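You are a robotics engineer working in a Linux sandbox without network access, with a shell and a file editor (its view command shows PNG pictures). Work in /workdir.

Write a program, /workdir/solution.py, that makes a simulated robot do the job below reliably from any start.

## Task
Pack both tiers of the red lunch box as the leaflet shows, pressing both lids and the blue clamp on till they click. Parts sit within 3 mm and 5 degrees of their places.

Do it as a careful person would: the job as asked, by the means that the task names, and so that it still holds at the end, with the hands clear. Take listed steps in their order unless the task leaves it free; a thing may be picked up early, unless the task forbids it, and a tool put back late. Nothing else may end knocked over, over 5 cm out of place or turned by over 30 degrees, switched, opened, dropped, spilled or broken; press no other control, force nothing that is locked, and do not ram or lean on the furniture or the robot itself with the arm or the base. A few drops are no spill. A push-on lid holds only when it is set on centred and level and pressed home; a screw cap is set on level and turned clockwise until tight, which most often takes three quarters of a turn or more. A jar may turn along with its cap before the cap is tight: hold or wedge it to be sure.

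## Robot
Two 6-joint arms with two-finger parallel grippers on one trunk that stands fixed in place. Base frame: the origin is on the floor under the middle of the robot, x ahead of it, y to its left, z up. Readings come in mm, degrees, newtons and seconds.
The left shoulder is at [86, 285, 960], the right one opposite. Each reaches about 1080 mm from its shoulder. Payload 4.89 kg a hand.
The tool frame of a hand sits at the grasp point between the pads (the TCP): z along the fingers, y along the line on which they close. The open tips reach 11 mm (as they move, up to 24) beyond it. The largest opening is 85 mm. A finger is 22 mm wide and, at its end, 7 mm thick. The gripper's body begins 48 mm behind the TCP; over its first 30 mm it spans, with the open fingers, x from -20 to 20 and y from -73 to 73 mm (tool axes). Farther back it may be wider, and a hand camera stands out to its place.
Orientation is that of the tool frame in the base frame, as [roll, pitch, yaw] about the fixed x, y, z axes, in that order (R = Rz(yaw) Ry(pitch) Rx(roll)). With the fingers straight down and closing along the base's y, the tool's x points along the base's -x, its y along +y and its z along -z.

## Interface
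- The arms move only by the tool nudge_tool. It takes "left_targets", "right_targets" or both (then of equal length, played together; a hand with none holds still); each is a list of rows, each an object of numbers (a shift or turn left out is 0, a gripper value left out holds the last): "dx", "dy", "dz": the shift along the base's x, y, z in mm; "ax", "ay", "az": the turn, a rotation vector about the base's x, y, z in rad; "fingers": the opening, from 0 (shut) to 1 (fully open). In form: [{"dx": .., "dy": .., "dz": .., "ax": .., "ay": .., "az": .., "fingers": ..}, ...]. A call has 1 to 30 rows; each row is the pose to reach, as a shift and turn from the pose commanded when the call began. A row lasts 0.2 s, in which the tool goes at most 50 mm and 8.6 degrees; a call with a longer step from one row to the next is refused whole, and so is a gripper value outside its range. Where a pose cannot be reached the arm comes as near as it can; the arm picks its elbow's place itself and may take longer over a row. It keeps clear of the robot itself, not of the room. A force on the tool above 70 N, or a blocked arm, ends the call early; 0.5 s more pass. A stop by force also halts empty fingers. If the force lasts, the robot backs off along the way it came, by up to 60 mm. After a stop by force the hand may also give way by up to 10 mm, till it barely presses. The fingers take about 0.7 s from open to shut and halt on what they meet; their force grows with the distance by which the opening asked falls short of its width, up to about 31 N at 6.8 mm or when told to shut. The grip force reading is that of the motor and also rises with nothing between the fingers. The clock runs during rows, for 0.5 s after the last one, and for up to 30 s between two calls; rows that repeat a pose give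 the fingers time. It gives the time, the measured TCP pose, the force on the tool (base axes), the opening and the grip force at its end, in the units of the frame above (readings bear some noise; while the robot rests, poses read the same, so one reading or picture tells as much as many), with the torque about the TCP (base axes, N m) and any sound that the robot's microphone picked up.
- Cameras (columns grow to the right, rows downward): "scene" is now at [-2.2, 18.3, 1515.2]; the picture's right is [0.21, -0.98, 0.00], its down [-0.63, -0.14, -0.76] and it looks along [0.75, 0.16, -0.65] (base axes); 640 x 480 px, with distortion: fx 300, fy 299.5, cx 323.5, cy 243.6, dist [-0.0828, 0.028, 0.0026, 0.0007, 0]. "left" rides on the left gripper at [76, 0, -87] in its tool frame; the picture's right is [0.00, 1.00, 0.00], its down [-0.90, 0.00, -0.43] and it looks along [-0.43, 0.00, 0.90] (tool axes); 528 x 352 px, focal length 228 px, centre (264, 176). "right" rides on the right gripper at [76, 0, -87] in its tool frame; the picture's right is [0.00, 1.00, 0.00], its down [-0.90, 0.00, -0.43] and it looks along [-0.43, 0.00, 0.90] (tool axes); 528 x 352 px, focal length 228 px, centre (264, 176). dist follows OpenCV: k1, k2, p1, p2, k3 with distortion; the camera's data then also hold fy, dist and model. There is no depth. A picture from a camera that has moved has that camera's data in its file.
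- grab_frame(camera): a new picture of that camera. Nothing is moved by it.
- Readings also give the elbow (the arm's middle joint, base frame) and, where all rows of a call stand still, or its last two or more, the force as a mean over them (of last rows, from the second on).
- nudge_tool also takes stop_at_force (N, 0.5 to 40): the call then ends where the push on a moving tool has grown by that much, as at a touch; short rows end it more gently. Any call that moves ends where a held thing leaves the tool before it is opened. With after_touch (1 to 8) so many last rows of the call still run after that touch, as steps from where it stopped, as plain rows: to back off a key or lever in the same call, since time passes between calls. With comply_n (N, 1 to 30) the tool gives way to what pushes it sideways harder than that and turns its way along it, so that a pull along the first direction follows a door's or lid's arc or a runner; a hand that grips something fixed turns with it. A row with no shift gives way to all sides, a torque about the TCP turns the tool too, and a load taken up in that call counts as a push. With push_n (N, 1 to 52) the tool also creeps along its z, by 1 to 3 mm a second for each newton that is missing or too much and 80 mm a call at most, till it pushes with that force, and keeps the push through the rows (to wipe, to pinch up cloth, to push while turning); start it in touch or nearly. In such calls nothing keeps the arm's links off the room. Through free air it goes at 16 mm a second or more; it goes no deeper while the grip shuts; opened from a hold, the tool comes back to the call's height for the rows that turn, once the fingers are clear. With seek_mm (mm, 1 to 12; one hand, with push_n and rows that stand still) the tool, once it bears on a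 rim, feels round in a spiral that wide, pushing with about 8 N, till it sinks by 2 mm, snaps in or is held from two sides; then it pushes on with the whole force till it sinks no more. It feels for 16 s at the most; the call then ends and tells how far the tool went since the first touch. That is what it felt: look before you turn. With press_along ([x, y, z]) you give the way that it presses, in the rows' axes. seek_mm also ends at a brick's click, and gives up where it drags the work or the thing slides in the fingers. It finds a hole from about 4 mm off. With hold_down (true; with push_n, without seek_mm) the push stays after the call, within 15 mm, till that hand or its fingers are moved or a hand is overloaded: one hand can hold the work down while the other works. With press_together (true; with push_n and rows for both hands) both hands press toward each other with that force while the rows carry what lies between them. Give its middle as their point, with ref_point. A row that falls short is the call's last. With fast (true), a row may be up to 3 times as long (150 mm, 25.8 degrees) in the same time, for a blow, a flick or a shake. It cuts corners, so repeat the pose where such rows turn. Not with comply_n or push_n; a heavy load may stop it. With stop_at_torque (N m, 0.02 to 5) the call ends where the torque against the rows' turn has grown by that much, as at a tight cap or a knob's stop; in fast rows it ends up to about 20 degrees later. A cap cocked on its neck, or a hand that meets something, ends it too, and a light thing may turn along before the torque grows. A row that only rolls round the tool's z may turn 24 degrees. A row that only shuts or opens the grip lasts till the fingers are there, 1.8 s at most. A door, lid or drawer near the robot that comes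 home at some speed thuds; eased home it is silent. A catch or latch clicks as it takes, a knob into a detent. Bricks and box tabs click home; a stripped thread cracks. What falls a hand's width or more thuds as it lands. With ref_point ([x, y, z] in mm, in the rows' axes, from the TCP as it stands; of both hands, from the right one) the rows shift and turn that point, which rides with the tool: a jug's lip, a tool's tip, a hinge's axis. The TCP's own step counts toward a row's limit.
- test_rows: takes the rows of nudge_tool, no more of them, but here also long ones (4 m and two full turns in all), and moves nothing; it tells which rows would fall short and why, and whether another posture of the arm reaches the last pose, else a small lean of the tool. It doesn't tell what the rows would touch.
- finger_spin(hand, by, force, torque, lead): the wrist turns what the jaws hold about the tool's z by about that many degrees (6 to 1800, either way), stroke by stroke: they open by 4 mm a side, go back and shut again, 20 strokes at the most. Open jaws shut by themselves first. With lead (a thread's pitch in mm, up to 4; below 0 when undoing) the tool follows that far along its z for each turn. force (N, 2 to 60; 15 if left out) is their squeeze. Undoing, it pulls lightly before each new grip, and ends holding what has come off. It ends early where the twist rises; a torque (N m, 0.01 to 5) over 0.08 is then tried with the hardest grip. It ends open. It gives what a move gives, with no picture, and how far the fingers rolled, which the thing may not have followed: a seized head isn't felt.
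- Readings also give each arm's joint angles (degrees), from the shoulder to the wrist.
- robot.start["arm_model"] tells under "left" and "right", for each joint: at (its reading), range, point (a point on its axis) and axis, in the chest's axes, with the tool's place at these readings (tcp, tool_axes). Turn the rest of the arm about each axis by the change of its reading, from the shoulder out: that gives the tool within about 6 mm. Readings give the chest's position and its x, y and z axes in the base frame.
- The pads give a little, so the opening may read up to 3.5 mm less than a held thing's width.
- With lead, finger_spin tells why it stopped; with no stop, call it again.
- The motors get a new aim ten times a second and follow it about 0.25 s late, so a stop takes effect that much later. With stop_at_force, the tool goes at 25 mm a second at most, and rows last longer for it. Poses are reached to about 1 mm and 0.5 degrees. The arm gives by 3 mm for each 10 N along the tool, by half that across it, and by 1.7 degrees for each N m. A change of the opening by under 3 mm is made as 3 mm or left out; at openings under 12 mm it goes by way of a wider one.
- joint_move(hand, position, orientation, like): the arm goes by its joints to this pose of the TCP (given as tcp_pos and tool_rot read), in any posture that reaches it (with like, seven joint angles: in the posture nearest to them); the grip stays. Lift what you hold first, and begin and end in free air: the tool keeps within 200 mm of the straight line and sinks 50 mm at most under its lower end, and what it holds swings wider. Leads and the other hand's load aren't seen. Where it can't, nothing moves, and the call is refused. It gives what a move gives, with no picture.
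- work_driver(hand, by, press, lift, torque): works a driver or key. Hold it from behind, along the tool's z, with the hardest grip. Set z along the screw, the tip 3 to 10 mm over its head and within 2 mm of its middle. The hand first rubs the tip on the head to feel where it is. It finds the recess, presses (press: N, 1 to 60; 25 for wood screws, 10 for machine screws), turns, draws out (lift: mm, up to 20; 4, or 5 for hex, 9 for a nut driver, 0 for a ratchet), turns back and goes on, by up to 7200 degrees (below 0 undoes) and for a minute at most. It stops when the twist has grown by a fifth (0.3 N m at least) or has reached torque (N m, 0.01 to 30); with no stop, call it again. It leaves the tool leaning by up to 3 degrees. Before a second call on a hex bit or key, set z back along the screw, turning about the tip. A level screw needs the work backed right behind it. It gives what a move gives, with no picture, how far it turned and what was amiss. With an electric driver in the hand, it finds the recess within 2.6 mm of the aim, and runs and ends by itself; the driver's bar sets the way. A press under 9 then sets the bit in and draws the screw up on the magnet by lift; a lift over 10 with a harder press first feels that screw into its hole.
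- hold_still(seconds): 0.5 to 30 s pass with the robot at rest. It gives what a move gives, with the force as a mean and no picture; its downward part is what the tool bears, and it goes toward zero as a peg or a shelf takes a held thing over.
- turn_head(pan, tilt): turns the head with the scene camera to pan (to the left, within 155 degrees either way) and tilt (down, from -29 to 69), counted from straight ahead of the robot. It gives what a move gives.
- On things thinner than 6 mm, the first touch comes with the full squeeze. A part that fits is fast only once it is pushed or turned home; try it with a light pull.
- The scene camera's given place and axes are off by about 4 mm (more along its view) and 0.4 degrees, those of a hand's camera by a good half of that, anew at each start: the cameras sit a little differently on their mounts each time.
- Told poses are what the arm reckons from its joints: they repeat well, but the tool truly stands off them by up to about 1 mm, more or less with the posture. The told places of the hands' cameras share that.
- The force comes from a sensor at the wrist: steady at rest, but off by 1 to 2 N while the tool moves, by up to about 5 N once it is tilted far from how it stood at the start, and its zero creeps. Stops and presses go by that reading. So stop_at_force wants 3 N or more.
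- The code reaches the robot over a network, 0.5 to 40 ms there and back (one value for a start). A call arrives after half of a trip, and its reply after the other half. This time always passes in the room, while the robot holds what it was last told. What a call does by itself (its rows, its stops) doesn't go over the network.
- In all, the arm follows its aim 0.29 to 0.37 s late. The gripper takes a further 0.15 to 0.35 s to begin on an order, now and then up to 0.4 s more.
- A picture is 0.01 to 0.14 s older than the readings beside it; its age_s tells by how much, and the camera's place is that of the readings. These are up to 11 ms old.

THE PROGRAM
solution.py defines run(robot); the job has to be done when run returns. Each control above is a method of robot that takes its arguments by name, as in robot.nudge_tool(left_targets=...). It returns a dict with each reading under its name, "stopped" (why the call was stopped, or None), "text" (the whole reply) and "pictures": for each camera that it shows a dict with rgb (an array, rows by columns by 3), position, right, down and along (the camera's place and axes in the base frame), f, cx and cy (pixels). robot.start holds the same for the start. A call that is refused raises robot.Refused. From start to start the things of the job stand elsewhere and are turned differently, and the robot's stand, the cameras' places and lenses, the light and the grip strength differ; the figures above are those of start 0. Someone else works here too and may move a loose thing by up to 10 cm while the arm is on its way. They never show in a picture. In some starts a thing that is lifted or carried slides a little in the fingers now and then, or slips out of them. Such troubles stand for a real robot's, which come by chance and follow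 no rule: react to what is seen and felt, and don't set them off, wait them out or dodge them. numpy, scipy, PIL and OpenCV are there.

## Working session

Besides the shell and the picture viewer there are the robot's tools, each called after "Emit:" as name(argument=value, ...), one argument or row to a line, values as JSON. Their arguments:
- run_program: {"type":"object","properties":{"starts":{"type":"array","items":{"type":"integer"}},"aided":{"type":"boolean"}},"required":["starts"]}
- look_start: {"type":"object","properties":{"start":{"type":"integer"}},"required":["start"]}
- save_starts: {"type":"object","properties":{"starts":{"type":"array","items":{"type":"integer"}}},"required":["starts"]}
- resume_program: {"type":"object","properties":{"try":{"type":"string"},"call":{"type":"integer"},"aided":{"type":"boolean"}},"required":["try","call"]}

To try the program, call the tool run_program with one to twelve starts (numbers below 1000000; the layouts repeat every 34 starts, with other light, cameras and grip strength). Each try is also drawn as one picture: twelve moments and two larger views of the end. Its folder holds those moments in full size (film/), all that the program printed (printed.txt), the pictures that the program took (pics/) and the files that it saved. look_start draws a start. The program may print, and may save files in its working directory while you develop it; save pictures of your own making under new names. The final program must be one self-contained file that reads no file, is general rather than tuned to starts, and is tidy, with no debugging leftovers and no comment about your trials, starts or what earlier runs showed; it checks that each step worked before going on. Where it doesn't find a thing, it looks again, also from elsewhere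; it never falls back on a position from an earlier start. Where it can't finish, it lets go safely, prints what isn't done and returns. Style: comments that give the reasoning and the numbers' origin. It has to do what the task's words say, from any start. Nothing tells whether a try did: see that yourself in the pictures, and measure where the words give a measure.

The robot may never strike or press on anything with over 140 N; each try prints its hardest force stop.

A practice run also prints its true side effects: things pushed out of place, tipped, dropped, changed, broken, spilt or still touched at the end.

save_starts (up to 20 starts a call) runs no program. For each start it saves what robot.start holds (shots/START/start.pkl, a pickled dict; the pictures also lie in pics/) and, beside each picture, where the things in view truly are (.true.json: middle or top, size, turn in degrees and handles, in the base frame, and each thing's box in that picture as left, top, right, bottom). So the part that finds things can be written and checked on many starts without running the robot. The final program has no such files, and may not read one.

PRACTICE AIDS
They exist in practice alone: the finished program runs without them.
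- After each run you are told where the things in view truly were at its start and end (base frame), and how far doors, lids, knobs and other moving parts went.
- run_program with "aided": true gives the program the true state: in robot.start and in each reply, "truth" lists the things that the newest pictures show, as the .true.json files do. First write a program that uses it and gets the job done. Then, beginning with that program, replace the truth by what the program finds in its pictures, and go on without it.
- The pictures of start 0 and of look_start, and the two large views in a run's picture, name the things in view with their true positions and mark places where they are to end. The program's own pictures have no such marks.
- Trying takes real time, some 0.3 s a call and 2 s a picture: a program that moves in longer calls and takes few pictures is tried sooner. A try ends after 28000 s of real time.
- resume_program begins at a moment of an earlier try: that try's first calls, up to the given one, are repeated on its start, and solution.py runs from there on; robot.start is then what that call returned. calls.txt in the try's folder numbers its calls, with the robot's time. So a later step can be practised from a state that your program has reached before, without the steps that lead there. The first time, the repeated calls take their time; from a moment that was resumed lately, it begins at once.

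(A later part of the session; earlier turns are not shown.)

```bash
cd /workdir/src; cat e_arm.py
```

```text
# ---------------------------------------------------------------------- arms

FULL_STRETCH = 808      # upper arm and forearm are 425 and 392 long; the elbow stays a little bent
ROOMY = 18              # clearance that is enough for travelling
OPEN = 85
SNUG = 3                # how much wider than a part the fingers have to open at least
SLACK = 0.6             # least grip force on food; empty fingers read up to 0.2


def posture(sign, tools):
    """For tool poses: the arm's stretch, its last joint's angle, and points along its
    wrist and forearm.  The lengths are those of the robot's arm model."""
    shoulder = np.array([60, 420 * sign, 960])
    fingers, thumb = tools[..., :3, 2], tools[..., :3, 0]
    wrist = tools[..., :3, 3] - 242 * fingers - shoulder
    radius = np.maximum(np.hypot(wrist[..., 0], wrist[..., 1]), 135)
    swing = np.arctan2(wrist[..., 1], wrist[..., 0]) + sign * np.arcsin(134 / radius)
    aside = np.stack([-np.sin(swing), np.cos(swing), 0 * swing], -1)
    link = unit(np.cross(fingers, aside))
    joint = wrist - 100 * link
    forearm = joint + 134 * sign * aside
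    roll = np.degrees(np.arctan2((thumb * np.cross(link, fingers)).sum(-1), -(thumb * link).sum(-1)))
    links = np.stack([joint, (joint + forearm) / 2] + [forearm * share for share in (1, 0.87, 0.74)], -2)
    return np.linalg.norm(forearm, axis=-1), roll, links + shoulder


def blend(a, b, step=40, winding=0):
    """Poses from a to b, each at most a step and 7.5 degrees after the last.  The turn
    is split into a lean and a turn about the vertical, so what is level at both
    ends stays level on the way."""
    lean = turn_vector(turn_onto(b[2, :3], a[2, :3]))
    yaw = heading(b[:3, :3] @ (a[:3, :3] @ turn(lean))[0]) + winding
    shift = b[:3, 3] - a[:3, 3]
    count = int(max(length(shift) / step, (abs(yaw) + length(lean)) / 7.5)) + 1
    return [pose(a[:3, 3] + t * shift, turn(Z * yaw * t) @ a[:3, :3] @ turn(lean * t))
            for t in np.arange(1, count + 1) / count]


def block_gap(points, blocks, gap):
    """The least distance from the points to the blocks, if it is under the given gap."""
    for x0, x1, y0, y1, z0, z1 in blocks:
        x, y, z = points[:, (points[2] > z0 - gap) & (points[2] < z1 + gap)]
        apart = np.maximum.reduce([x0 - x, x - x1, y0 - y, y - y1, z0 - z, z - z1])
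        gap = min(gap, apart.min(initial=gap))
    return float(gap)


@functools.lru_cache(maxsize=256)
def hand_corners(opening):
    return np.vstack([block((x0, x1), (-y1, y1), (z0, z1)) for x0, x1, _, y1, z0, z1 in hand_blocks(opening)])


def hand_gap(tool, opening, points, gap=ROOMY):
    local = moved(inverse(tool).astype(np.float32), points).T
    local[1] = np.abs(local[1])
    return block_gap(local[:, (np.abs(local[0]) < 94 + gap) & (local[1] < 85 + gap)], hand_blocks(opening), gap)


class Space:
    """The room that the table and some things leave for an arm.  Where a part is taken
    or set down, the floor is what it rests on and the rim what it has to be lifted over."""

    def __init__(self, table, things, floor=TABLE, rim=TABLE):
        self.table, self.rim = table, rim
        self.middles = np.array([thing.middle for thing in things]).reshape(-1, 3)
        self.radii = np.array([thing.shape.radius for thing in things])
        self.clouds = []
        for thing in things:
            cloud, up = thing.cloud(), thing.shape.skin[:, 3:] @ thing.pose[2, :3]
            cloud = cloud[(up > -0.9) & (cloud[:, 2] > floor + 1) & ((up < 0.9) | (thing is not table.board))]
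            self.clouds.append(cloud[np.argsort(cloud[:, 2])].astype(np.float32))

    def lift(self, bottom):
        """How far a part with its bottom at this height goes straight up to be free."""
        return np.maximum(self.rim + 12 - bottom, 25)

    def points(self, around, radius):
        """The things' surface points near these places and not far below them."""
        apart = np.linalg.norm(self.middles[:, None] - around, axis=2).min(1) - self.radii
        lowest = around[:, 2].min() - radius
        return np.vstack([np.empty((0, 3), np.float32)]
                         + [cloud[np.searchsorted(cloud[:, 2], lowest):]
                            for cloud, near in zip(self.clouds, apart < radius + 60) if near])

    def headroom(self, points):
        return float((points[:, 2] - self.table.ground(points)).min())

    def gap(self, arm, tool, opening, enough=ROOMY):
        """The clearance of the hand and the arm from the things, up to what is enough."""
        corners = moved(tool, hand_corners(opening))
        links = posture(arm.sign, tool)[2]
        thick = 62      # the wrist's housings reach this far from their axes
        gap = min(enough, self.headroom(links) - thick) if self.headroom(corners) > -0.5 else -9
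        if gap > 0:
            near = self.points(links, thick + gap)
            gap = min([gap] + [np.linalg.norm(near - link, axis=1).min(initial=1e3) - thick for link in links])
        return hand_gap(tool, opening, self.points(corners, gap), gap) if gap > 0 else gap

    def shaft(self, arm, tool, opening, enough=12):
        """The clearance at a pose and on the way straight up from it."""
        for height in (0, 14, 30):
            enough = self.gap(arm, shifted(tool, Z * height), opening, enough) if enough > 0 else enough
        return enough

    def widest(self, arm, tool, width):
        """The opening that leaves the fingers as much room outside as toward the part."""
        return max((width + 2 * play for play in (1.5, 2, 3, 4, 5, 6.5, 8)), key=lambda opening: min(
            (opening - width) / 2, self.shaft(arm, tool, opening) + (opening - width) / 8))

    def load_gap(self, shape, place, enough=ROOMY):
        """The clearance of a part's bounding block."""
        corners = moved(place, shape.corners)
        local = moved(inverse(place), self.points(corners, enough)).T
        return block_gap(local, [np.c_[-shape.half, shape.half].ravel()], min(enough, self.headroom(corners)))


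class Arm:
    """One arm with its gripper and camera, and the part that it holds."""

    def __init__(self, robot, side, table):
        self.robot, self.side, self.table = robot, side, table
        self.sign = 1 if side == 'left' else -1
        self.load = self.hold = self.grip = None    # the held part, its pose in the tool frame, the grip
        self.clicked = False
        self.bias = 0.0                             # added to its heights; found by touching the table
        self.read(robot.start)
        self.aim = self.tool
        self.camera = Camera(robot.start['pictures'][side], self.tool)
        self.parking = pose((450, 560 * self.sign, 1050), turn(Y * 180))

    def read(self, reply):
        def value(name):
            return np.array(reply[f'{self.side}_{name}'], float)

        self.tool = pose(value('tcp_pos') + Z * self.bias,
                         Rotation.from_euler('xyz', value('tool_rot'), degrees=True).as_matrix())
        self.force, self.torque = value('contact_force'), 1000 * value('ft_torque')
        self.opening, self.squeeze = float(value('width')), float(value('grasp_force'))
        self.clicked |= any(sound in str(reply.get('heard')) for sound in ('snap', 'click'))
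        if self.load:
            self.load.pose = self.tool @ self.hold

    def sense(self, count=4):
        """Force, torque (N mm) and grip force at rest, as means that even out their noise."""
        readings = []
        for _ in range(count):
            self.read(self.robot.hold_still(seconds=0.5))
            readings.append((self.force, self.torque, self.squeeze))
        return [np.mean(values, 0) for values in zip(*readings)]

    def space(self):
        return Space(self.table, self.table.without(self.load))

    def strain(self, tools):
        """A cost for leaning and for nearing the arm's limits; infinite beyond them."""
        stretch, roll, _ = posture(self.sign, tools)
        lean = np.degrees(np.arccos(np.clip(-tools[..., 2, 2], -1, 1)))
        cost = (lean / 20) ** 2 + np.maximum(stretch - 780, 0) / 20 + np.maximum(np.abs(roll) - 120, 0) / 40
        return np.where((stretch < FULL_STRETCH) & (np.abs(roll) < 165) & (lean < 63), cost, np.inf)

    # ---- moving

    def nudge(self, poses, opening, **options):
        """One call of the robot's tool; returns why it was stopped, if it was."""
        rows = []
        for target in poses + poses[-1:]:
            values = np.r_[target[:3, 3] - self.aim[:3, 3],
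                           np.radians(turn_vector(target[:3, :3] @ self.aim[:3, :3].T))]
            rows.append(dict(zip(('dx', 'dy', 'dz', 'ax', 'ay', 'az'), values.tolist())))
            if opening is not None:
                rows[-1]['fingers'] = float(np.clip((opening - 0.4) / OPEN, 0, 1))
        try:
            reply = self.robot.nudge_tool(**{f'{self.side}_targets': rows}, **options)
        except self.robot.Refused as refusal:
            raise Mishap(f'a move was refused ({refusal})') from refusal
        self.read(reply)
        return reply['stopped'] or ''

    def play(self, poses, opening=None, pressing=False, **options):
        """Goes through the poses and comes to rest; returns whether a touch ended it early.
        Unless the tool is pressing, the next move counts from where it is measured."""
        target, alarms = poses[-1], 0
        while poses:
            batch, poses = poses[:20], poses[20:]       # 20 rows stay under half a turn
            stopped = self.nudge(batch, opening, **options)
            self.aim = batch[-1] if pressing and not stopped else self.tool
            if ('force' in stopped and 'stop_at_force' in options) or (stopped and opening is not None):
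                return True
            if 'left the tool' in stopped and alarms < 4 and self.load and self.feels_load():
                # The pads only lost touch for a moment: go on from here.
                alarms += 1
                here = int(np.argmin([np.linalg.norm((tool - self.aim)[:3] * (300, 300, 300, 1)) for tool in batch]))
                poses = blend(self.aim, batch[here]) + batch[here + 1:] + poses
            elif stopped:
                raise Mishap(f'the {self.side} arm was {stopped}')
        if not pressing and length(self.tool[:3, 3] - target[:3, 3]) > 6:
            raise Mishap(f'the {self.side} arm fell short')
        return False

    def go(self, target, step=25, **options):
        """Moves straight, so many mm in a row."""
        return self.play(blend(self.aim, target, step), **options)

    def rise(self, height):
        self.play(self.within_reach(blend(self.aim, shifted(self.aim, Z * height), 15)))

    def set_fingers(self, opening, rows=3):
        """The call is repeated if it ends early, as it does when the pads lose touch for a moment."""
        if abs(opening - self.opening) > 1:
            for _ in range(6):
                if not self.play([self.aim] * rows, opening):
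                    break

    def close_on(self, grip):
        """Grips a part; returns whether the fingers hold it.  They follow an order only to half a
        millimetre, which is much for a gentle grip, so a slack one is taken anew, a bit tighter."""
        if not grip.ask:
            self.set_fingers(0)
            return abs(self.opening - grip.width) < 1.6
        for tighter in (0, 0.2, 0.5, 0.9, 1.4):
            self.set_fingers(grip.ask - tighter, 10)
            if self.sense()[2] > SLACK:
                return True
            self.set_fingers(grip.width + SNUG)
        return False

    def feels_load(self):
        return self.sense()[2] > SLACK / 2 if self.grip.ask else self.opening > self.grip.width / 2

    def within_reach(self, poses):
        """The poses, drawn in toward the shoulder where they are too far."""
        poses = np.array(poses)
        for _ in range(4):
            stretch, _, links = posture(self.sign, poses)
            inward = unit((links[:, -1] - links[:, -2]) * (1, 1, 0))
            poses[:, :3, 3] += inward * np.maximum(stretch - FULL_STRETCH, 0)[:, None]
        return list(poses)

    def clearance(self, space, tool):
        opening = round(self.opening)
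        gap = min(space.gap(self, tool, opening), space.headroom(moved(tool, hand_corners(opening))))
        return min(gap, space.load_gap(self.load.shape, tool @ self.hold)) if self.load else gap

    def clear_above(self, tool):
        """The lowest pose over this one that is within reach and has room all round."""
        space = self.space()
        poses = self.within_reach([shifted(tool, Z * height) for height in range(0, 200, 10)])
        return next((tool for tool in poses if self.clearance(space, tool) >= ROOMY), poses[-1])

    def travel(self, target):
        """Goes up, across and down, as low as there is room, turning the way that
        the wrist's last joint allows."""
        space, start = self.space(), self.aim
        tight = min(self.clearance(space, start), self.clearance(space, target), 8) - 1
        for level in np.arange(min(start[2, 3], target[2, 3]), 1200, 25):
            ends = [shifted(end, Z * max(level - end[2, 3], 0)) for end in (start, target)]
            for winding in (0, -360, 360):
                across = self.within_reach(ends[:1] + blend(*ends, 40, winding))
                roll = posture(self.sign, np.array(across))[1]
                if np.abs(np.diff(roll)).max() > 90 or np.abs(roll).max() > 173:
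                    continue
                up, down = (self.within_reach(blend(*pair)) for pair in ((start, ends[0]), (ends[1], target)))
                if (all(self.clearance(space, tool) >= ROOMY for tool in across)
                        and all(self.clearance(space, tool) > tight for tool in up + down)):
                    self.play(up + across + down)
                    return
        raise Mishap(f'the {self.side} arm has no free way')

    def park(self):
        if length(self.tool[:3, 3] - self.parking[:3, 3]) > 10:
            self.travel(self.parking)

    # ---- looking

    def look(self):
        """A picture from where the hand is."""
        rgb = self.robot.grab_frame(camera=self.side)['pictures'][self.side]['rgb']
        return View(rgb, self.camera, self.tool, self.opening)

    def viewpoint(self, eye, course, slant, ray=Z):
        """The tool pose in which a ray of the camera starts at the eye, and runs with this
        heading at this angle from straight down."""
        ray = self.camera.mount[:3, :3] @ ray
        axes = turn(Z * course) @ turn(Y * (180 - slant)) @ turn_onto(ray, Z)
        return pose(eye - axes @ self.camera.mount[:3, 3], axes)

    def viewpoints(self, thing, count, distance):
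        """Tool poses from which much of the thing shows, from different sides."""
        space, others = self.space(), self.table.without(thing)
        rays = unit(np.array([(0, -0.18, 1), (0, 0.1, 1)]))     # over the fingers or between them
        options = []
        for course, slant, ray in itertools.product(range(0, 360, 30), (22, 34, 46), rays):
            sight = turn(Z * course) @ turn(Y * -slant) @ -Z
            tool = self.viewpoint(thing.middle - distance * sight, course, slant, ray)
            strain = float(self.strain(tool))
            if strain < 9 and self.clearance(space, tool) >= ROOMY:
                seen = seen_skin(thing, View(None, self.camera, tool, self.opening), others, thing.shape.sparse)[1]
                options.append((tool, sight, seen, strain, float(posture(self.sign, tool)[1])))
        chosen, roll = [], posture(self.sign, self.tool)[1]

        def worth(option):
            _, sight, seen, strain, its_roll = option
            new = seen & ~np.any([other[2] for other in chosen] + [~seen], axis=0)
            apart = min([1.0] + [angle(sight, other[1]) / 50 for other in chosen])
            return (new.sum() + seen.sum() * apart) / (1 + strain / 20 + abs(its_roll - roll) / 1500)

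        while options and len(chosen) < count:
            chosen.append(options.pop(int(np.argmax([worth(option) for option in options]))))
        return [option[0] for option in sorted(chosen, key=lambda option: abs(option[4] - roll))]

    def look_at(self, thing, count=2, farther=0):
        """Pictures of the thing from several sides, from where it fills a fifth or more of their height."""
        self.set_fingers(OPEN)
        views = []
        for extra in (0, 50, 100):
            for tool in self.viewpoints(thing, count - len(views), 150 + thing.shape.radius + farther + extra):
                self.travel(tool)
                views.append(self.look())
            if len(views) == count:
                break
        return views
```

```bash
cd /workdir/src; cat f_plan.py
```

```text
# ------------------------------------------------------------------ planning

Grip = collections.namedtuple('Grip', 'tool width ask cost')
Move = collections.namedtuple('Move', 'cost arm grip start goal')


def pinch(spot, axis, width, ask, depths, lean, cost=0.0, offsets=(0,)):
    """Grips that close along an axis on a spot of a part and come from up to `lean` off
    its top.  The tips go a depth past the spot, and the pads sit an offset beside it."""
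    grips = []
    for sign, a, depth, offset in itertools.product((1, -1), range(-lean, min(lean + 1, 180), 10), depths, offsets):
        fingers = turn(axis * a) @ -(Y if axis is Z else Z)
        thumb = np.cross(sign * axis, fingers)
        place = spot + fingers * (depth - tip_reach(ask or width)) + thumb * offset
        grips.append(Grip(pose(place, np.c_[thumb, sign * axis, fingers]), width, ask,
                          cost + (depths[0] - depth) / 5 + abs(offset) / 6))
    return grips


def food_pinches(shape, gives, depths):
    """Long food is held by its ends, where the box leaves room for the fingers, or else
    by its sides.  The fingers press it in by `gives`, along each of its axes."""
    return [grip for axis, half, give, cost in zip((X, Y, Z), shape.half, gives, (0, 4, 4))
            for grip in pinch(0 * Z, axis, 2 * half, 2 * half - give, depths, 180, cost,
                              (0, -2.5, 2.5, -5, 5) if axis is X else (0, -9, 9))]


def wall_pinches():
    return [grip for side in (-1, 1)
            for spot, axis, cost in (((0, 50.5, 13), Y, 0), ((40, 50.5, 13), Y, 2), ((-40, 50.5, 13), Y, 2),
                                     ((84.5, 0, 13), X, 4))
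            for grip in pinch(side * np.array(spot) * (1, 1, side), axis, 3, 0, (10,), 30, cost)]


@functools.cache
def grips_for(shape):
    """Rigid parts get the full squeeze.  Soft food would be crushed by that, so the fingers
    only close by as much as makes it push back with 1 to 2 N, ten times its weight."""
    grips = {
        BOX: wall_pinches,
        TIER: wall_pinches,
        DIVIDER: lambda: pinch(9 * Z, Y, 2.9, 0, (10,), 40, 0, (0, -20, 20)),
        INNER_LID: lambda: pinch(-0.5 * Z, Y, 6, 0, (5, 2, -1), 30) + pinch(-0.5 * Z, X, 60, 0, (5, 2, -1), 30, 8),
        LID: lambda: [grip for x in (-42.5, 42.5) for axis, width, cost in ((Y, 26, 0), (X, 52, 6))
                      for grip in pinch((x, 0, 5.5), axis, width, 0, (4.5, 2, -1), 30, cost)],
        CLAMP: lambda: pinch(47.5 * Z, Y, 8, 0, (7.5, 5, 2), 30) + pinch(47.5 * Z, X, 50, 0, (7, 4.5, 2), 40, 6),
        ROLL: lambda: food_pinches(ROLL, (2.8, 2, 2), (10, 6, 3)),
        TOAST: lambda: food_pinches(TOAST, (0.8, 0.8, 0.8), (6.5, 3.5, 1, -2)),
        OMELETTE: lambda: food_pinches(OMELETTE, (2.4, 1.7, 1.8), (8, 5, 2, -1)),
        SAUSAGE: lambda: food_pinches(SAUSAGE, (4, 4, 4), (6, 3.5)),
        SALAD: lambda: pinch(11 * Z, Y, 45, 42, (14, 8), 70),
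        STEW: lambda: pinch(11 * Z, Y, 45, 42, (14, 8), 70),
        TOMATO: lambda: pinch(0 * Z, Y, 23.8, 22.5, (7.5, 4), 40, 0, (0, -2, 2, -4, 4)),
        BROCCOLI: lambda: pinch(1 * Z, Y, 23.8, 19, (8, 4), 180, 0, (0, -2, 2, -4, 4)),
    }[shape]()
    own = shape.skin[:, :3].astype(np.float32)
    return [grip for grip in grips
            if all(hand_gap(grip.tool, grip.width + play, own, 2) > 1.4 for play in (5, 16))]


def starts_for(thing):
    """The poses, each with a cost, in which the thing may be taken."""
    if thing.shape.form == 'round':
        return [(place, 0) for place in twins(thing.shape, thing.pose)]
    if thing.shape is DIVIDER:
        # Far out the hand has to lean; this light part tips to suit the pads as they close.
        top = pose(Z * (thing.shape.half[2] - 9))
        return [(thing.pose @ top @ pose(axes=turn(X * a)) @ inverse(top), abs(a)) for a in (0, -10, 10, -20, 20)]
    return [(thing.pose, 0)]


class End:
    """One end of a move by one arm: what it costs to hold a part in any of these poses."""

    def __init__(self, arm, space, shape, options, grips, taking=False):
        self.arm, self.space, self.grips, self.taking = arm, space, grips, taking
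        self.places, costs = map(np.array, zip(*options))
        self.tools = self.places[:, None] @ np.array([grip.tool for grip in grips])
        bottoms = (self.places[:, 2, :3] @ shape.corners.T).min(1) + self.places[:, 2, 3]
        raised = self.tools.copy()
        raised[..., 2, 3] += space.lift(bottoms)[:, None]
        # The tips swing down as they close; they stay 1.8 mm over what the part rests on.
        tips = np.array([hand_corners(round(grip.ask or grip.width))[:16] for grip in grips])
        lowest = np.einsum('pgk,gck->pgc', self.tools[..., 2, :3], tips).min(-1) + self.tools[..., 2, 3]
        self.least = np.where(lowest > bottoms[:, None] + 1.8,
                              costs[:, None] + np.maximum(arm.strain(self.tools), arm.strain(raised)), np.inf)

    def best(self, index, limit):
        """The lowest cost with one of the grips, if it is under the limit, and the pose for it."""
        result, grip = (np.inf, None), self.grips[index]
        # The fingers need room to come down; in opening or closing they may just brush something.
        coming, after = (grip.width + SNUG, grip.ask or grip.width)[::1 if self.taking else -1]
        for k in np.argsort(self.least[:, index]):
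            if self.least[k, index] >= min(limit, result[0]):
                break
            gap = self.space.shaft(self.arm, self.tools[k, index], coming)
            room = self.space.gap(self.arm, self.tools[k, index], after, 4) if gap > 0 else -9
            cost = self.least[k, index] + 9 * np.exp(-gap / 2.5) + 2 * np.exp(-room) - 0.11 if room > -1 else np.inf
            if cost < result[0]:
                result = (cost, self.places[k])
        return result


def best_move(arms, thing, goals, here, there):
    """The best way to take a thing to one of the goals, or None.  `here` and `there`
    are the spaces at the two ends."""
    grips, best = grips_for(thing.shape), Move(60, None, None, None, None)
    for arm in arms:
        take = End(arm, here, thing.shape, starts_for(thing), grips, taking=True)
        put = End(arm, there, thing.shape, goals, grips)
        own, put_least = np.array([grip.cost for grip in grips]), put.least.min(0)
        bounds = own + take.least.min(0) + put_least
        for index in np.argsort(bounds):
            if bounds[index] >= best.cost - 0.1:
                break
            taking, start = take.best(index, best.cost - own[index] - put_least[index])
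            putting, goal = put.best(index, best.cost - own[index] - taking)
            if own[index] + taking + putting < best.cost:
                best = Move(own[index] + taking + putting, arm, grips[index], start, goal)
    return best if best.arm else None


def hand_down(points):
    """Tool poses with the fingers straight down at these points."""
    tools = np.tile(pose(axes=turn(Y * 180)), points.shape[:-1] + (1, 1))
    tools[..., :3, 3] = points
    return tools


def spare_reach(arm, points):
    """By how much the arm could stretch farther, with its fingers straight down there."""
    return FULL_STRETCH - posture(arm.sign, hand_down(points))[0]


def free_spots(table, thing, arms, takers, keep_clear=()):
    """For each arm a few roomy spots near the thing that one of the takers reaches too."""
    room = table.room(table.without(thing, table.board) + list(keep_clear))
    points = MAP + Z * (TABLE + 60)
    merit = np.minimum(room, thing.shape.radius + 45) - np.linalg.norm(MAP[..., :2] - thing.middle[:2], axis=2) / 40
    merit += np.minimum(np.max([spare_reach(arm, points) for arm in takers], axis=0) - 40, 0)
    merit[room < length(thing.shape.half[:2]) + 5] = -np.inf
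    spots = []
    for arm in arms:
        left = merit + np.minimum(spare_reach(arm, points) - 40, 0)
        for _ in range(2):
            spot = MAP[np.unravel_index(np.argmax(left), left.shape)]
            if left.max() > -30 and all(length(spot - other) > 20 for other in spots):
                spots.append(spot)
            left[np.linalg.norm(MAP - spot, axis=2) < 60] = -np.inf
    return spots


def resting_goals(table, thing, spots):
    """Poses in which the thing may be set down on the spots: upright if possible, else on
    a side.  Then its top had better face the robot, as the hand will have to come from
    there, and another way than now, where it could not be righted."""
    goals, shape = [], thing.shape
    rolls = {'long': {0: 0, 90: 15, -90: 15, 180: 30}, 'round': {0: 0}, 'flat': {0: 0}}[shape.form]
    if shape is BROCCOLI:
        rolls = {0: 0, 60: 15, 90: 20}
    for spot, yaw, roll in itertools.product(spots, range(0, 360, 30), rolls):
        axes = turn(Z * yaw) @ turn(X * roll)
        height = table.ground(spot) - (shape.corners @ axes[2]).min()
        again = 0 < abs(roll) < 180 and angle(axes[:, 2], thing.pose[:3, 2]) < 40
        goals.append((pose(spot + Z * height, axes), rolls[roll] + 12 * max(axes[0, 2] + 0.5 * bool(roll), 0) + 8 * again))
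    return goals


def nearer_box(table, arms, places):
    """The nearest free pose of the box in which the arms reach all its places, and the
    food that lies there.  A big part has to be reached by an arm that can fetch it."""
    box = table.of(BOX)[0]
    food = [thing for thing in table.things if thing.shape.form != 'flat' and not thing.packed]
    room = table.room(table.without(box, *food))
    options = np.array([pose(box.middle + shift, turn(Z * yaw) @ box.pose[:3, :3])
                        for shift in block(np.arange(-200, 41, 10), np.arange(-160, 161, 10), [0])
                        for yaw in range(-90, 91, 15)])
    spare = np.full(len(options), np.inf)
    for place in places:
        points = options[:, :3] @ place.local[:, 3] + Z * (place.level - TABLE + 2 * place.shape.half[2] + 45)
        points[:, 2] += 60 * (place.shape is CLAMP)
        fetchers = [arm for arm in arms if place.shape.form != 'flat' or place.shape is DIVIDER
                    or any(spare_reach(arm, thing.middle) > -60 for thing in table.of(place.shape))]
        spare = np.minimum(spare, np.max([spare_reach(arm, points) for arm in fetchers or arms], axis=0))
    rim = np.einsum('pij,nj->pni', options[:, :3, :3], block(np.linspace(-86, 86, 9), np.linspace(-54, 54, 7), [0]))
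    cells = np.clip(((rim + options[:, None, :3, 3] - MAP[0, 0])[..., :2] / CELL).round().astype(int), 0, np.array(room.shape) - 1)
    gaps = room[cells[..., 0], cells[..., 1]].min(1)
    local = np.einsum('pji,pnj->pni', options[:, :3, :3], np.array([thing.middle for thing in food]) - options[:, None, :3, 3])
    in_way = (np.abs(local[..., :2]) < BOX.half[:2] + np.array([thing.shape.radius + 4 for thing in food])[:, None]).all(-1)
    travel = np.linalg.norm(options[:, :3, 3] - box.middle, axis=1) + 30 * np.linalg.norm(options[:, :3, 0] - box.pose[:3, 0], axis=1)
    cost = travel + 60 * in_way.sum(1) + 4 * np.maximum(18 - gaps, 0) + np.where(spare > 15, 0, 300 - 10 * spare) + 1e4 * (gaps < 8)
    cost[np.argmin(travel)] = 0 if spare[np.argmin(travel)] > 5 else 1e3
    best = np.argmin(cost)
    return options[best], [thing for thing, near in zip(food, in_way[best] & (travel[best] > 1)) if near]


class Fitting:
    """Feels a rigid part into its place.  It weighs many guesses at how far the part is off
    (along, across, turned) by how well they explain where it has borne so far."""

    # Spots where a part can bear, mirrored to all four corners: x, y, the direction in which
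    # it is then too far off, its play that way, and how much too high it then stays.
    PLUG = ((82, 40, 1, 0, 1, 6), (74, 48, 0, 1, 1, 6))
    SPOTS = {DIVIDER: ((48, 7, 1, 0, 0.6, 42), (47, 7, 0, 1, 0.45, 32)),      # the box's rim, its ribs
             CLAMP: ((53, 14, -1, 0, 1, 92), (54, 14, 0, 1, 1, 31))}          # the lid, the box's lugs

    def __init__(self, shape):
        signs = block((-1, 1), (-1, 1), [1])[:, [0, 1, 0, 1, 2, 2]]
        spots = (np.array(self.SPOTS.get(shape, self.PLUG))[:, None] * signs).reshape(-1, 6)
        x, y, nx, ny, self.play, self.heights = spots.T
        self.spots, self.slopes = spots[:, :2], np.array([nx, ny, np.radians(x * ny - y * nx)])
        self.random = np.random.default_rng(0)
        self.guesses = self.random.standard_t(4, (6000, 3)) * (0.7, 0.7, 0.35)
        self.doubt = self.random.uniform(0.5, 1.2, (6000, 1))       # about the play

    def bearing(self, offset):
        return (self.guesses + offset) @ self.slopes > self.play * self.doubt

    def next_offset(self, offset, above, lever):
        """The best offset to try after the part, at this one, bore so high at this spot."""
        bearing = self.bearing(offset)
        height = (bearing * self.heights).max(1)
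        spots = np.where((bearing & (self.heights == height[:, None]))[..., None], self.spots, np.nan)
        apart = np.fmax(np.fmax(np.fmin.reduce(spots, 1) - lever, lever - np.fmax.reduce(spots, 1)), 0)
        likely = 0.05 + np.exp(-((apart / (0.2 * np.abs(self.spots).max(0) + 2)) ** 2).sum(1) / 2)
        weights = np.where(height > 0, likely * (0.1 + np.exp(-((height - above) / 6) ** 2)), 0.01)
        self.guesses = self.random.choice(self.guesses, len(weights), p=weights / weights.sum())
        self.guesses += self.random.normal(size=self.guesses.shape) * (0.12, 0.12, 0.06)    # the box may shift a little
        return max(-self.guesses[:200], key=lambda trial: np.mean(~self.bearing(trial).any(1)))
```

```bash
cd /workdir/src; cat d_table.py
```

```text
# -------------------------------------------------------- what is on the table

CELL = 4.0              # of the maps of the table
MAP = block(np.arange(460, 1100, CELL), np.arange(-800, 840, CELL), [0]).reshape(160, -1, 3)
STOCK = ((BOX, 1), (LID, 1), (TIER, 1), (INNER_LID, 1), (CLAMP, 1), (DIVIDER, 1), (SALAD, 1), (STEW, 1),
         (OMELETTE, 2), (TOAST, 2), (ROLL, 3), (TOMATO, 2), (SAUSAGE, 2), (BROCCOLI, 2))
FOUND = 0.3             # the least support of a thing that is really there
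OUTLINED = 0.42         # the same for the weakest support of a big part


def orientations(shape, fallen):
    """The ways in which such a part may lie, coarsely; symmetric ones only once."""
    if shape in (TOMATO, BROCCOLI):
        return [np.eye(3)]
    if shape.form == 'round':
        return [np.eye(3)] + [turn(Z * a) @ turn(X * b) for a in range(0, 360, 20) for b in (15, 30, 50, 99)]
    if shape.form == 'long':
        rolls = [0] if shape is SAUSAGE else range(0, 180, 15)
        leans = [turn(Y * b) @ turn(X * c) for b in (-30, -15, 0, 15, 30) for c in rolls] + [turn(Y * 90)]
        return [turn(Z * a) @ lean for a in range(0, 180, 12) for lean in leans]
    leans = [np.eye(3)]
    if fallen:
        leans += [turn(axis * b) for axis in (X, Y) for b in (-25, -12, 12, 25)]
        leans += [turn(X * b) for b in (-90, 90, 180)]
    return [turn(Z * a) @ lean for a in range(0, 180, 6) for lean in leans]


def twins(shape, place):
    """The poses in which the part lies just the same."""
    return [place @ pose(axes=turn(Z * a)) for a in range(0, 360, 15 if shape.form == 'round' else 180)]


def mismatch(shape, a, b):
    """The angle between two orientations, leaving aside what looks the same."""
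    if shape.form == 'round':
        return angle(a[:3, 2], b[:3, 2])
    if shape is SAUSAGE:
        return 90 - abs(90 - angle(a[:3, 0], b[:3, 0]))
    agreement = (a[:3, :3] * b[:3, :3]).sum(0)
    flips = np.array([(1, 1, 1), (-1, -1, 1), (1, -1, -1), (-1, 1, -1)])[:4 if shape.form == 'long' else 2]
    return float(np.degrees(np.arccos(np.clip(((flips @ agreement).max() - 1) / 2, -1, 1))))


def squared(axes):
    """The nearest orientation with one of the part's own axes upright."""
    k = np.argmax(np.abs(axes[2]))
    return turn_onto(axes[:, k] * np.sign(axes[2, k]), Z) @ axes


class Table:
    """The table and all things on it, as learned from pictures."""

    def __init__(self):
        self.edge = None        # points along the table's edge
        self.inside = None      # map: distance from that edge
        self.board = None
        self.things = []

    def of(self, shape):
        return [thing for thing in self.things if thing.shape is shape]

    def without(self, *things):
        return [thing for thing in self.things if thing not in things]

    def ground(self, points):
        """The height of the table or the board under the points."""
        return TABLE + 2 * BOARD.half[2] * (self.board.covers(points) if self.board else 0 * points[..., 0])

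    def floor(self, thing, points):
        """The height at which the thing would rest at these points.  Food and the
        divider may also have fallen into one of the box's parts."""
        if thing.packed or thing.shape is BOARD:
            return thing.level + 0 * points[..., 0]
        level = self.ground(points)
        for other in self.things if thing.shape.radius < 60 else ():
            if other.shape in FLOORS:
                height = other.middle[2] - other.shape.half[2] + FLOORS[other.shape]
                level = np.maximum(level, height * other.covers(points))
        return level

    def room(self, things):
        """A map of the distance to these things, the board's edge and the table's."""
        taken = ((self.inside == 0) | (self.board.covers(MAP, 2) & ~self.board.covers(MAP, -2))).astype(np.uint8)
        for thing in things:
            cells = ((thing.corners() - MAP[0, 0])[:, 1::-1] / CELL).round().astype(np.int32)
            cv2.fillConvexPoly(taken, cv2.convexHull(cells), 1)
        return ndimage.distance_transform_edt(1 - taken) * CELL

    def space(self, thing, place, ignored=()):
        """The space around a thing when it is in this pose."""
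        others = self.without(thing, *ignored)
        there = Thing(thing.shape, place)
        rim = max([other.corners()[:, 2].max() for other in others
                   if other.shape.form == 'flat' and other.shape is not LEAFLET and other.covers(there.middle)] + [TABLE])
        return Space(self, others, there.corners()[:, 2].min(), rim)

    # ---- searching

    def evidence(self, view, shape, others):
        """Per pixel, how much it looks like the shape and whether it counts at all:
        known things of a similar colour say nothing about what is behind them."""
        value = view.colour(shape.colour)
        alike = {shape.colour}.union(*[group for group in LOOK_ALIKES if shape.colour in group])
        label = np.full_like(value, 2)
        view.paint(label, self.edge, 0)
        for other in sorted(others, key=lambda thing: thing.corners()[:, 2].min()):
            known = other.shape is LEAFLET or other.shape.colour in alike or shape is BOARD
            for points in other.shape.outline:
                if other.shape in FLOORS:       # nor do its walls; only its opening shows anything
                    view.paint(label, moved(other.pose, points), 2)
                    points = points[points[:, 2] == points[:, 2].max()]
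                view.paint(label, moved(other.pose, points), 2 if known else int(other.shape is BOARD))
        label = cv2.dilate(label, disc(3))
        if shape is TOAST:
            value = np.where(label == 1, np.maximum(view.colour('crust'), value // 4), value)
        weight = view.free * (label < 2)
        return np.dstack([value / np.float32(255) * weight, weight]).astype(np.float32)

    @staticmethod
    def votes(points, views, images):
        """The share of views in which each point has the colour; near views count more."""
        total = 0
        for view, image in zip(views, images):
            nearness = 300 ** 2 / ((points - view.eye) ** 2).sum(-1, keepdims=True)
            total = total + view.read(image, view.project(points)) * nearness
        return total[..., 0] / (total[..., 1] + 0.15)

    def candidates(self, thing, views, images, radius):
        """Spots around the thing where there is a patch of its colour and size."""
        shape = thing.shape
        apart = np.linalg.norm(MAP[..., :2] - thing.middle[:2], axis=2)
        allowed = (self.inside > 0) & (apart < radius + shape.radius)
        points = MAP[allowed]
        points[:, 2] = self.floor(thing, points) + np.percentile(shape.skin[:, 2], 70) + shape.half[2]
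        votes = np.zeros(allowed.shape)
        votes[allowed] = self.votes(points, views, images)
        size = np.sqrt(shape.half[0] * shape.half[1]) / CELL
        inner, outer = (ndimage.gaussian_filter(votes, k * size) / (ndimage.gaussian_filter(1.0 * allowed, k * size) + 0.01)
                        for k in (0.5, 1.3))
        votes = inner - outer
        peaks = (votes == ndimage.maximum_filter(votes, int(2.2 * shape.half[:2].mean() / CELL) | 1))
        peaks &= (votes > max(0.02, 0.3 * votes.max())) & allowed
        spots = MAP[peaks][np.argsort(-votes[peaks])]
        spots[:, 2] = self.floor(thing, spots) + shape.half[2]
        return spots

    def rough_poses(self, shape, views, images, spot, fallen):
        """The poses near a spot that best keep the shape within its colour in all views."""
        cell = float(np.clip(shape.radius / 22, 1.5, 4))
        span = np.array([1.3 * shape.radius + 12] * 2 + [shape.radius + 12 if fallen else shape.half[2] + 16])
        count = (2 * span / cell).astype(int)
        grid = self.votes(np.indices(count).transpose(1, 2, 3, 0) * cell + spot - span, views, images)
        axes = np.array(orientations(shape, fallen))
        points = shape.sparse[:60 if len(axes) > 400 else 150, :3] @ axes.transpose(0, 2, 1)
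        places = np.tile(spot, (len(axes), 1))
        steps = block((-1, 0, 1), (-1, 0, 1), (-1, 0, 1) if fallen else (0,))
        for stride in (4, 4, 2, 2, 1):
            trials = places[:, None] + steps * stride * cell
            cloud = trials[:, :, None] + points[:, None]
            floor = self.ground(cloud) if fallen else spot[2] - shape.half[2]
            sunk = (floor - cloud[..., 2]).max(-1)
            lift = np.maximum(sunk, 0) if fallen else sunk
            cloud[..., 2] += lift[..., None]
            trials[..., 2] += lift
            index = np.clip(((cloud - spot + span) / cell + 0.5).astype(int), 0, count - 1)
            merit = ndimage.gaussian_filter(grid, stride / 3)[index[..., 0], index[..., 1], index[..., 2]].mean(-1)
            places, merit = trials[np.arange(len(axes)), merit.argmax(1)], merit.max(1)
            keep = np.argsort(-merit)[:max(90, 2 * len(axes) // 3)]
            axes, points, places = axes[keep], points[keep], places[keep]
        poses = []
        for candidate in sorted(map(pose, places, axes), key=lambda place: -self.overlap(shape, place, views, images)):
            if len(poses) < 5 and all(mismatch(shape, candidate, other) > 20 for other in poses):
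                poses.append(candidate)
        return poses

    @staticmethod
    def overlap(shape, place, views, images):
        """The pixels of its colour that a shape would cover, less the other ones."""
        total = 0.0
        for view, image in zip(views, images):
            cover = np.zeros(image.shape[:2], np.uint8)
            for points in shape.outline:
                view.paint(cover, moved(place, points), 1)
            x, y, wide, high = cv2.boundingRect(cover)
            window = np.s_[y:y + high, x:x + wide]
            total += image[window][cover[window] > 0].sum(0) @ (2.5, -1)
        return total

    def settled(self, thing):
        """The nearest pose in which the thing lies flat on what is under it."""
        axes = np.eye(3) if thing.shape.form == 'round' else squared(thing.pose[:3, :3])
        depth = (thing.shape.corners @ axes[2]).min()
        return pose(np.r_[thing.middle[:2], self.floor(thing, thing.middle) - depth], axes)

    def may_lean(self, thing, others):
        """Whether the thing is close enough to another, or to the board's edge, to lean on it."""
        cloud = thing.cloud()
        near = [other.cloud() for other in others if other is not self.board and not other.packed
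                and length(other.middle - thing.middle) < other.shape.radius + thing.shape.radius + 3]
        return (any(cKDTree(points).query(cloud)[0].min() < 3 for points in near)
                or bool((self.board.covers(cloud, 3) & ~self.board.covers(cloud, -3)).any()))

    def refine(self, thing, views, others, starts):
        """Fits the thing from each of the poses and keeps the best.  Lying flat is
        likelier than leaning, and can be measured better, so it gets a bonus: a
        large one where there is nothing to lean on."""
        def attempt(start, prior, reaches, if_flat):
            thing.pose = start
            if prior is RESTING:
                thing.pose = self.settled(thing)
            fit([thing], views, [prior], others, reaches)
            sunk = (self.ground(thing.cloud()) - thing.cloud()[:, 2]).max()
            score = support(thing, views, others)
            # Nothing here is thin enough to prop a part up by less than 3 mm.
            propped = np.abs(thing.corners() - moved(self.settled(thing), thing.shape.corners))[:, 2].max() > 3
            bonus = 1 if propped else if_flat * (1 if prior is not RESTING or self.may_lean(thing, others) else 1.3)
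            return score * bonus / (1 + max(sunk - 1.5, 0) / 8), score, thing.pose

        def best(results):
            _, thing.score, thing.pose = max(results, key=lambda result: result[0])

        top = thing.pose[:3, 2]
        best([attempt(start, leeway(6, 12), (6, 4, 3, 2, 1.5), 1.08) for start in starts])
        best([attempt(start, prior, (4, 3, 2, 1.5), bonus) for start in self.right_side_up(thing, views, others, top)
              for prior, bonus in ((leeway(4, 8), 0.7), (RESTING, 1.08))])

    def right_side_up(self, thing, views, others, top):
        """The outline does not tell which side of a food is its top.  These are its
        poses with z through the top; `top` is what was believed so far."""
        if thing.shape is TOMATO:
            return [pose(thing.middle)]
        if thing.shape.form != 'long':
            return [thing.pose]
        if thing.shape is SAUSAGE:
            return [pose(thing.middle, turn(Z * heading(thing.pose[:3, 0])) @ turn(Y * (angle(thing.pose[:3, 0], Z) - 90)))]
        sides = [thing.pose @ pose(axes=turn(X * a)) for a in (0, 90, 180, 270)]
        if thing.packed:
            return [max(sides, key=lambda side: side[:3, 2] @ top)]
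        if thing.shape is OMELETTE:
            # Top and bottom look alike; one that fell off the board points away from it.
            likely = Z + 0.3 * unit(thing.middle - self.board.middle)
            return [max(sides[k::2], key=lambda side: side[:3, 2] @ likely) for k in (0, 1)]
        return [max(sides, key=lambda side: seeds(Thing(thing.shape, side), views, others) + 0.05 * side[:3, 2] @ top)]

    def search(self, like, views, others, count=1, radius=1e4, fallen=False):
        """Up to `count` things like this one within a radius of it, the surest first."""
        shape, found = like.shape, []
        images = [self.evidence(view, shape, others) for view in views]
        for spot in self.candidates(like, views, images, radius)[:count + 2]:
            best = sorted((k for k, view in enumerate(views) if view.read(view.free, view.project(spot)) > 0),
                          key=lambda k: length(views[k].eye - spot))[:6]
            if not best:
                continue
            close = [views[k] for k in best]
            starts = self.rough_poses(shape, close, [images[k] for k in best], spot, fallen or shape.form != 'flat')
            thing = copy.copy(like)
            self.refine(thing, close, others, starts + [pose(spot, like.pose[:3, :3])])
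            found.append(thing)
            if sum(thing.score > 0.6 for thing in found) >= count:
                break
        kept = []
        for thing in sorted(found, key=lambda thing: -thing.score):
            if thing.score > FOUND and all(length(thing.middle - other.middle) > 1.5 * shape.half.min() + 3
                                           for other in kept + others if other.shape.form == shape.form):
                kept.append(thing)
        return kept[:count]

    # ---- keeping track

    def shift(self, thing, place):
        """Notes a thing's new pose.  What is packed goes along with the box's parts."""
        motion = place @ inverse(thing.pose)
        for other in self.things:
            if other is thing or (other.packed and thing.packed and thing.shape in (*FLOORS, LID)):
                other.pose = motion @ other.pose

    def follow(self, base, views, *ignored):
        """Measures a part of the box again; returns whether it is still about where it was."""
        others, results = self.without(base, *ignored), []
        for shift in (0 * X, 10 * X, -10 * X, 10 * Y, -10 * Y, 35 * X, -35 * X):
            again = Thing(base.shape, base.pose @ pose(shift))
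            fit([again], views, [RESTING], others, (9, 6, 4, 3, 2, 1.5))
            score = weakest_support(again, views, others)
            results.append((score - 0.08 * (length(again.middle - base.middle) > 3), again.pose))
            if score > 0.62:
                break
        base.score, place = max(results, key=lambda result: result[0])
        if base.score > OUTLINED:
            self.shift(base, place)
        return base.score > OUTLINED

    def locate(self, thing, views, radius):
        """Finds a thing again within a radius of where it was; returns whether it did."""
        others, again = self.without(thing), copy.copy(thing)
        shifts = (0 * X, 4 * X, -4 * X, 4 * Y, -4 * Y) if thing.packed else (0 * X,)
        self.refine(again, views, others, [thing.pose @ pose(shift) for shift in shifts])
        again.score += 0.02
        found = self.search(thing, views, others, 1, radius, fallen=again.score < 0.45)
        best = max([again] + found, key=lambda other: other.score)
        if best.score > FOUND:
            thing.score = best.score
            self.shift(thing, max(twins(thing.shape, best.pose), key=lambda twin: twin[:3, 0] @ thing.pose[:3, 0]))
        return best.score > FOUND

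    def notice(self, views, subject):
        """Checks that the other things in view are still where they were."""
        if subject.packed and subject.shape is not BOX:
            self.follow(max((thing for thing in self.without(subject) if thing.packed and thing.shape in FLOORS),
                            key=lambda thing: thing.middle[2]), views)
        for thing in self.without(subject)[2:]:
            others = self.without(thing)
            if not thing.packed and in_view(thing, views, others) and support(thing, views, others) < 0.15:
                self.locate(thing, views, 120)

    # ---- the first survey

    def patch(self, colour, views, height, allowed):
        """The largest patch of a colour on a level plane, as a rectangle on the map."""
        images = [np.dstack([view.colour(colour) / 255 * view.free, view.free]).astype(np.float32) for view in views]
        mask = (self.votes(MAP + Z * height, views, images) > 0.55) & allowed
        labels, count = ndimage.label(ndimage.binary_opening(ndimage.binary_fill_holes(mask), disc(15)))
        if not count:
            raise Trouble(f'nothing of the colour "{colour}" is in view')
        return labels == 1 + np.argmax(np.bincount(labels.ravel())[1:])

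    def find_furniture(self, views):
        """Finds the table's edges, the board and the leaflet."""
        top = np.zeros(MAP.shape[:2], np.uint8)
        bare = np.argwhere(self.patch('table', views, TABLE, True))
        cv2.fillConvexPoly(top, cv2.convexHull(bare[:, ::-1].astype(np.int32)), 1)
        self.inside = ndimage.distance_transform_edt(np.pad(top, 1))[1:-1, 1:-1] * CELL
        self.edge = MAP[self.inside == CELL] + Z * TABLE

        wood = MAP[self.patch('wood', views, TABLE + 12, self.inside > 8)]
        middle, _, yaw = cv2.minAreaRect(wood[:, :2].astype(np.float32))
        self.board = self.best_resting(BOARD, views, [pose((*middle, TABLE + 6), turn(Z * (yaw + a)))
                                                      for a in (0, 90)])

        # The leaflet stands at the back and faces the robot: try all places there.
        white = [np.dstack([(view.colour('white') / 255 - view.colour('table') / 255) * view.free, view.free])
                 .astype(np.float32) for view in views]
        sheet = block(np.linspace(-200, 200, 17), [0], (-143, -135, -156, -164)) @ turn(X * 30)
        signs = np.tile((1, 1, -1, -1), 17)     # white above its lower edge, table below
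        starts = [pose((x, y, TABLE + LEAFLET.half[2]), turn(Z * (yaw - 90)))
                  for x in range(980, 1200, 8) for y in range(-300, 301, 12) for yaw in (-8, -4, 0, 4, 8)]
        merit = self.votes(np.array([moved(start, sheet) for start in starts]), views, white) @ signs
        self.things = [self.board, self.best_resting(LEAFLET, views, [starts[np.argmax(merit)]])]

    @staticmethod
    def best_resting(shape, views, starts):
        things = [Thing(shape, start) for start in starts]
        for thing in things:
            fit([thing], views, [RESTING], reaches=(12, 8, 5, 3, 2))
            thing.score = support(thing, views, [])
        return max(things, key=lambda thing: thing.score)

    def find_stock(self, views, stock=STOCK):
        """Looks for the parts that are still missing; returns the names of those not found."""
        missing = []
        for shape, count in stock:
            for fallen in (False, True) if shape.form == 'flat' else (True,):
                if len(self.of(shape)) < count:
                    self.things += self.search(Thing(shape, pose()), views, self.things,
                                               count - len(self.of(shape)), fallen=fallen)
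            missing += [shape.name] * (count - len(self.of(shape)))
        return missing

    def face_box(self, views):
        """Turns the box's x toward the end that has the pale ribs for the divider."""
        box = self.of(BOX)[0]

        def paleness(place):
            points = moved(place, block((17.5, 34.2), (-46.5, 46.5), np.arange(-12, 13, 2)))
            colours = []
            for view in views:
                pixels = view.project(points)
                seen = (view.read(view.free, pixels) > 0) & ~hidden(points, view.eye, self.things)
                colours.append(view.read(view.rgb, pixels[seen]))
            red, green, _ = np.vstack(colours).T
            return np.mean(green / np.maximum(red, 20))

        box.pose = max(twins(BOX, box.pose), key=paleness)

    def calibrate(self, all_views):
        """Finds each camera's mounting errors from all the things in its views together."""
        for camera in dict.fromkeys(view.camera for view in all_views):
            views = [view for view in all_views if view.camera is camera]
            things = [thing for thing in self.things if thing.shape is not LEAFLET
                      and sum(view.read(view.free, view.project(thing.middle)) for view in views) > 1]
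            priors = []
            for thing in things:
                flat = self.settled(thing)
                resting = mismatch(thing.shape, flat, thing.pose) < 0.5
                thing.pose = flat if resting else thing.pose
                priors.append(RESTING if resting else leeway(4, 6))
            fit(things, views, priors, self.without(*things), (4, 3, 2, 1.5), camera)

    def take_stock(self, views):
        """Finds everything.  The big parts first serve to calibrate the cameras,
        which the search for the small ones needs."""
        self.find_furniture(views)
        self.find_stock(views, STOCK[:4])
        self.calibrate(views)
        self.things = self.things[:2]
        missing = self.find_stock(views)
        self.calibrate(views)
        return missing


# The heights of the floors over the bottoms of these parts.
FLOORS = {BOX: 4.0, INNER_LID: 2.5, TIER: 8.7}
```

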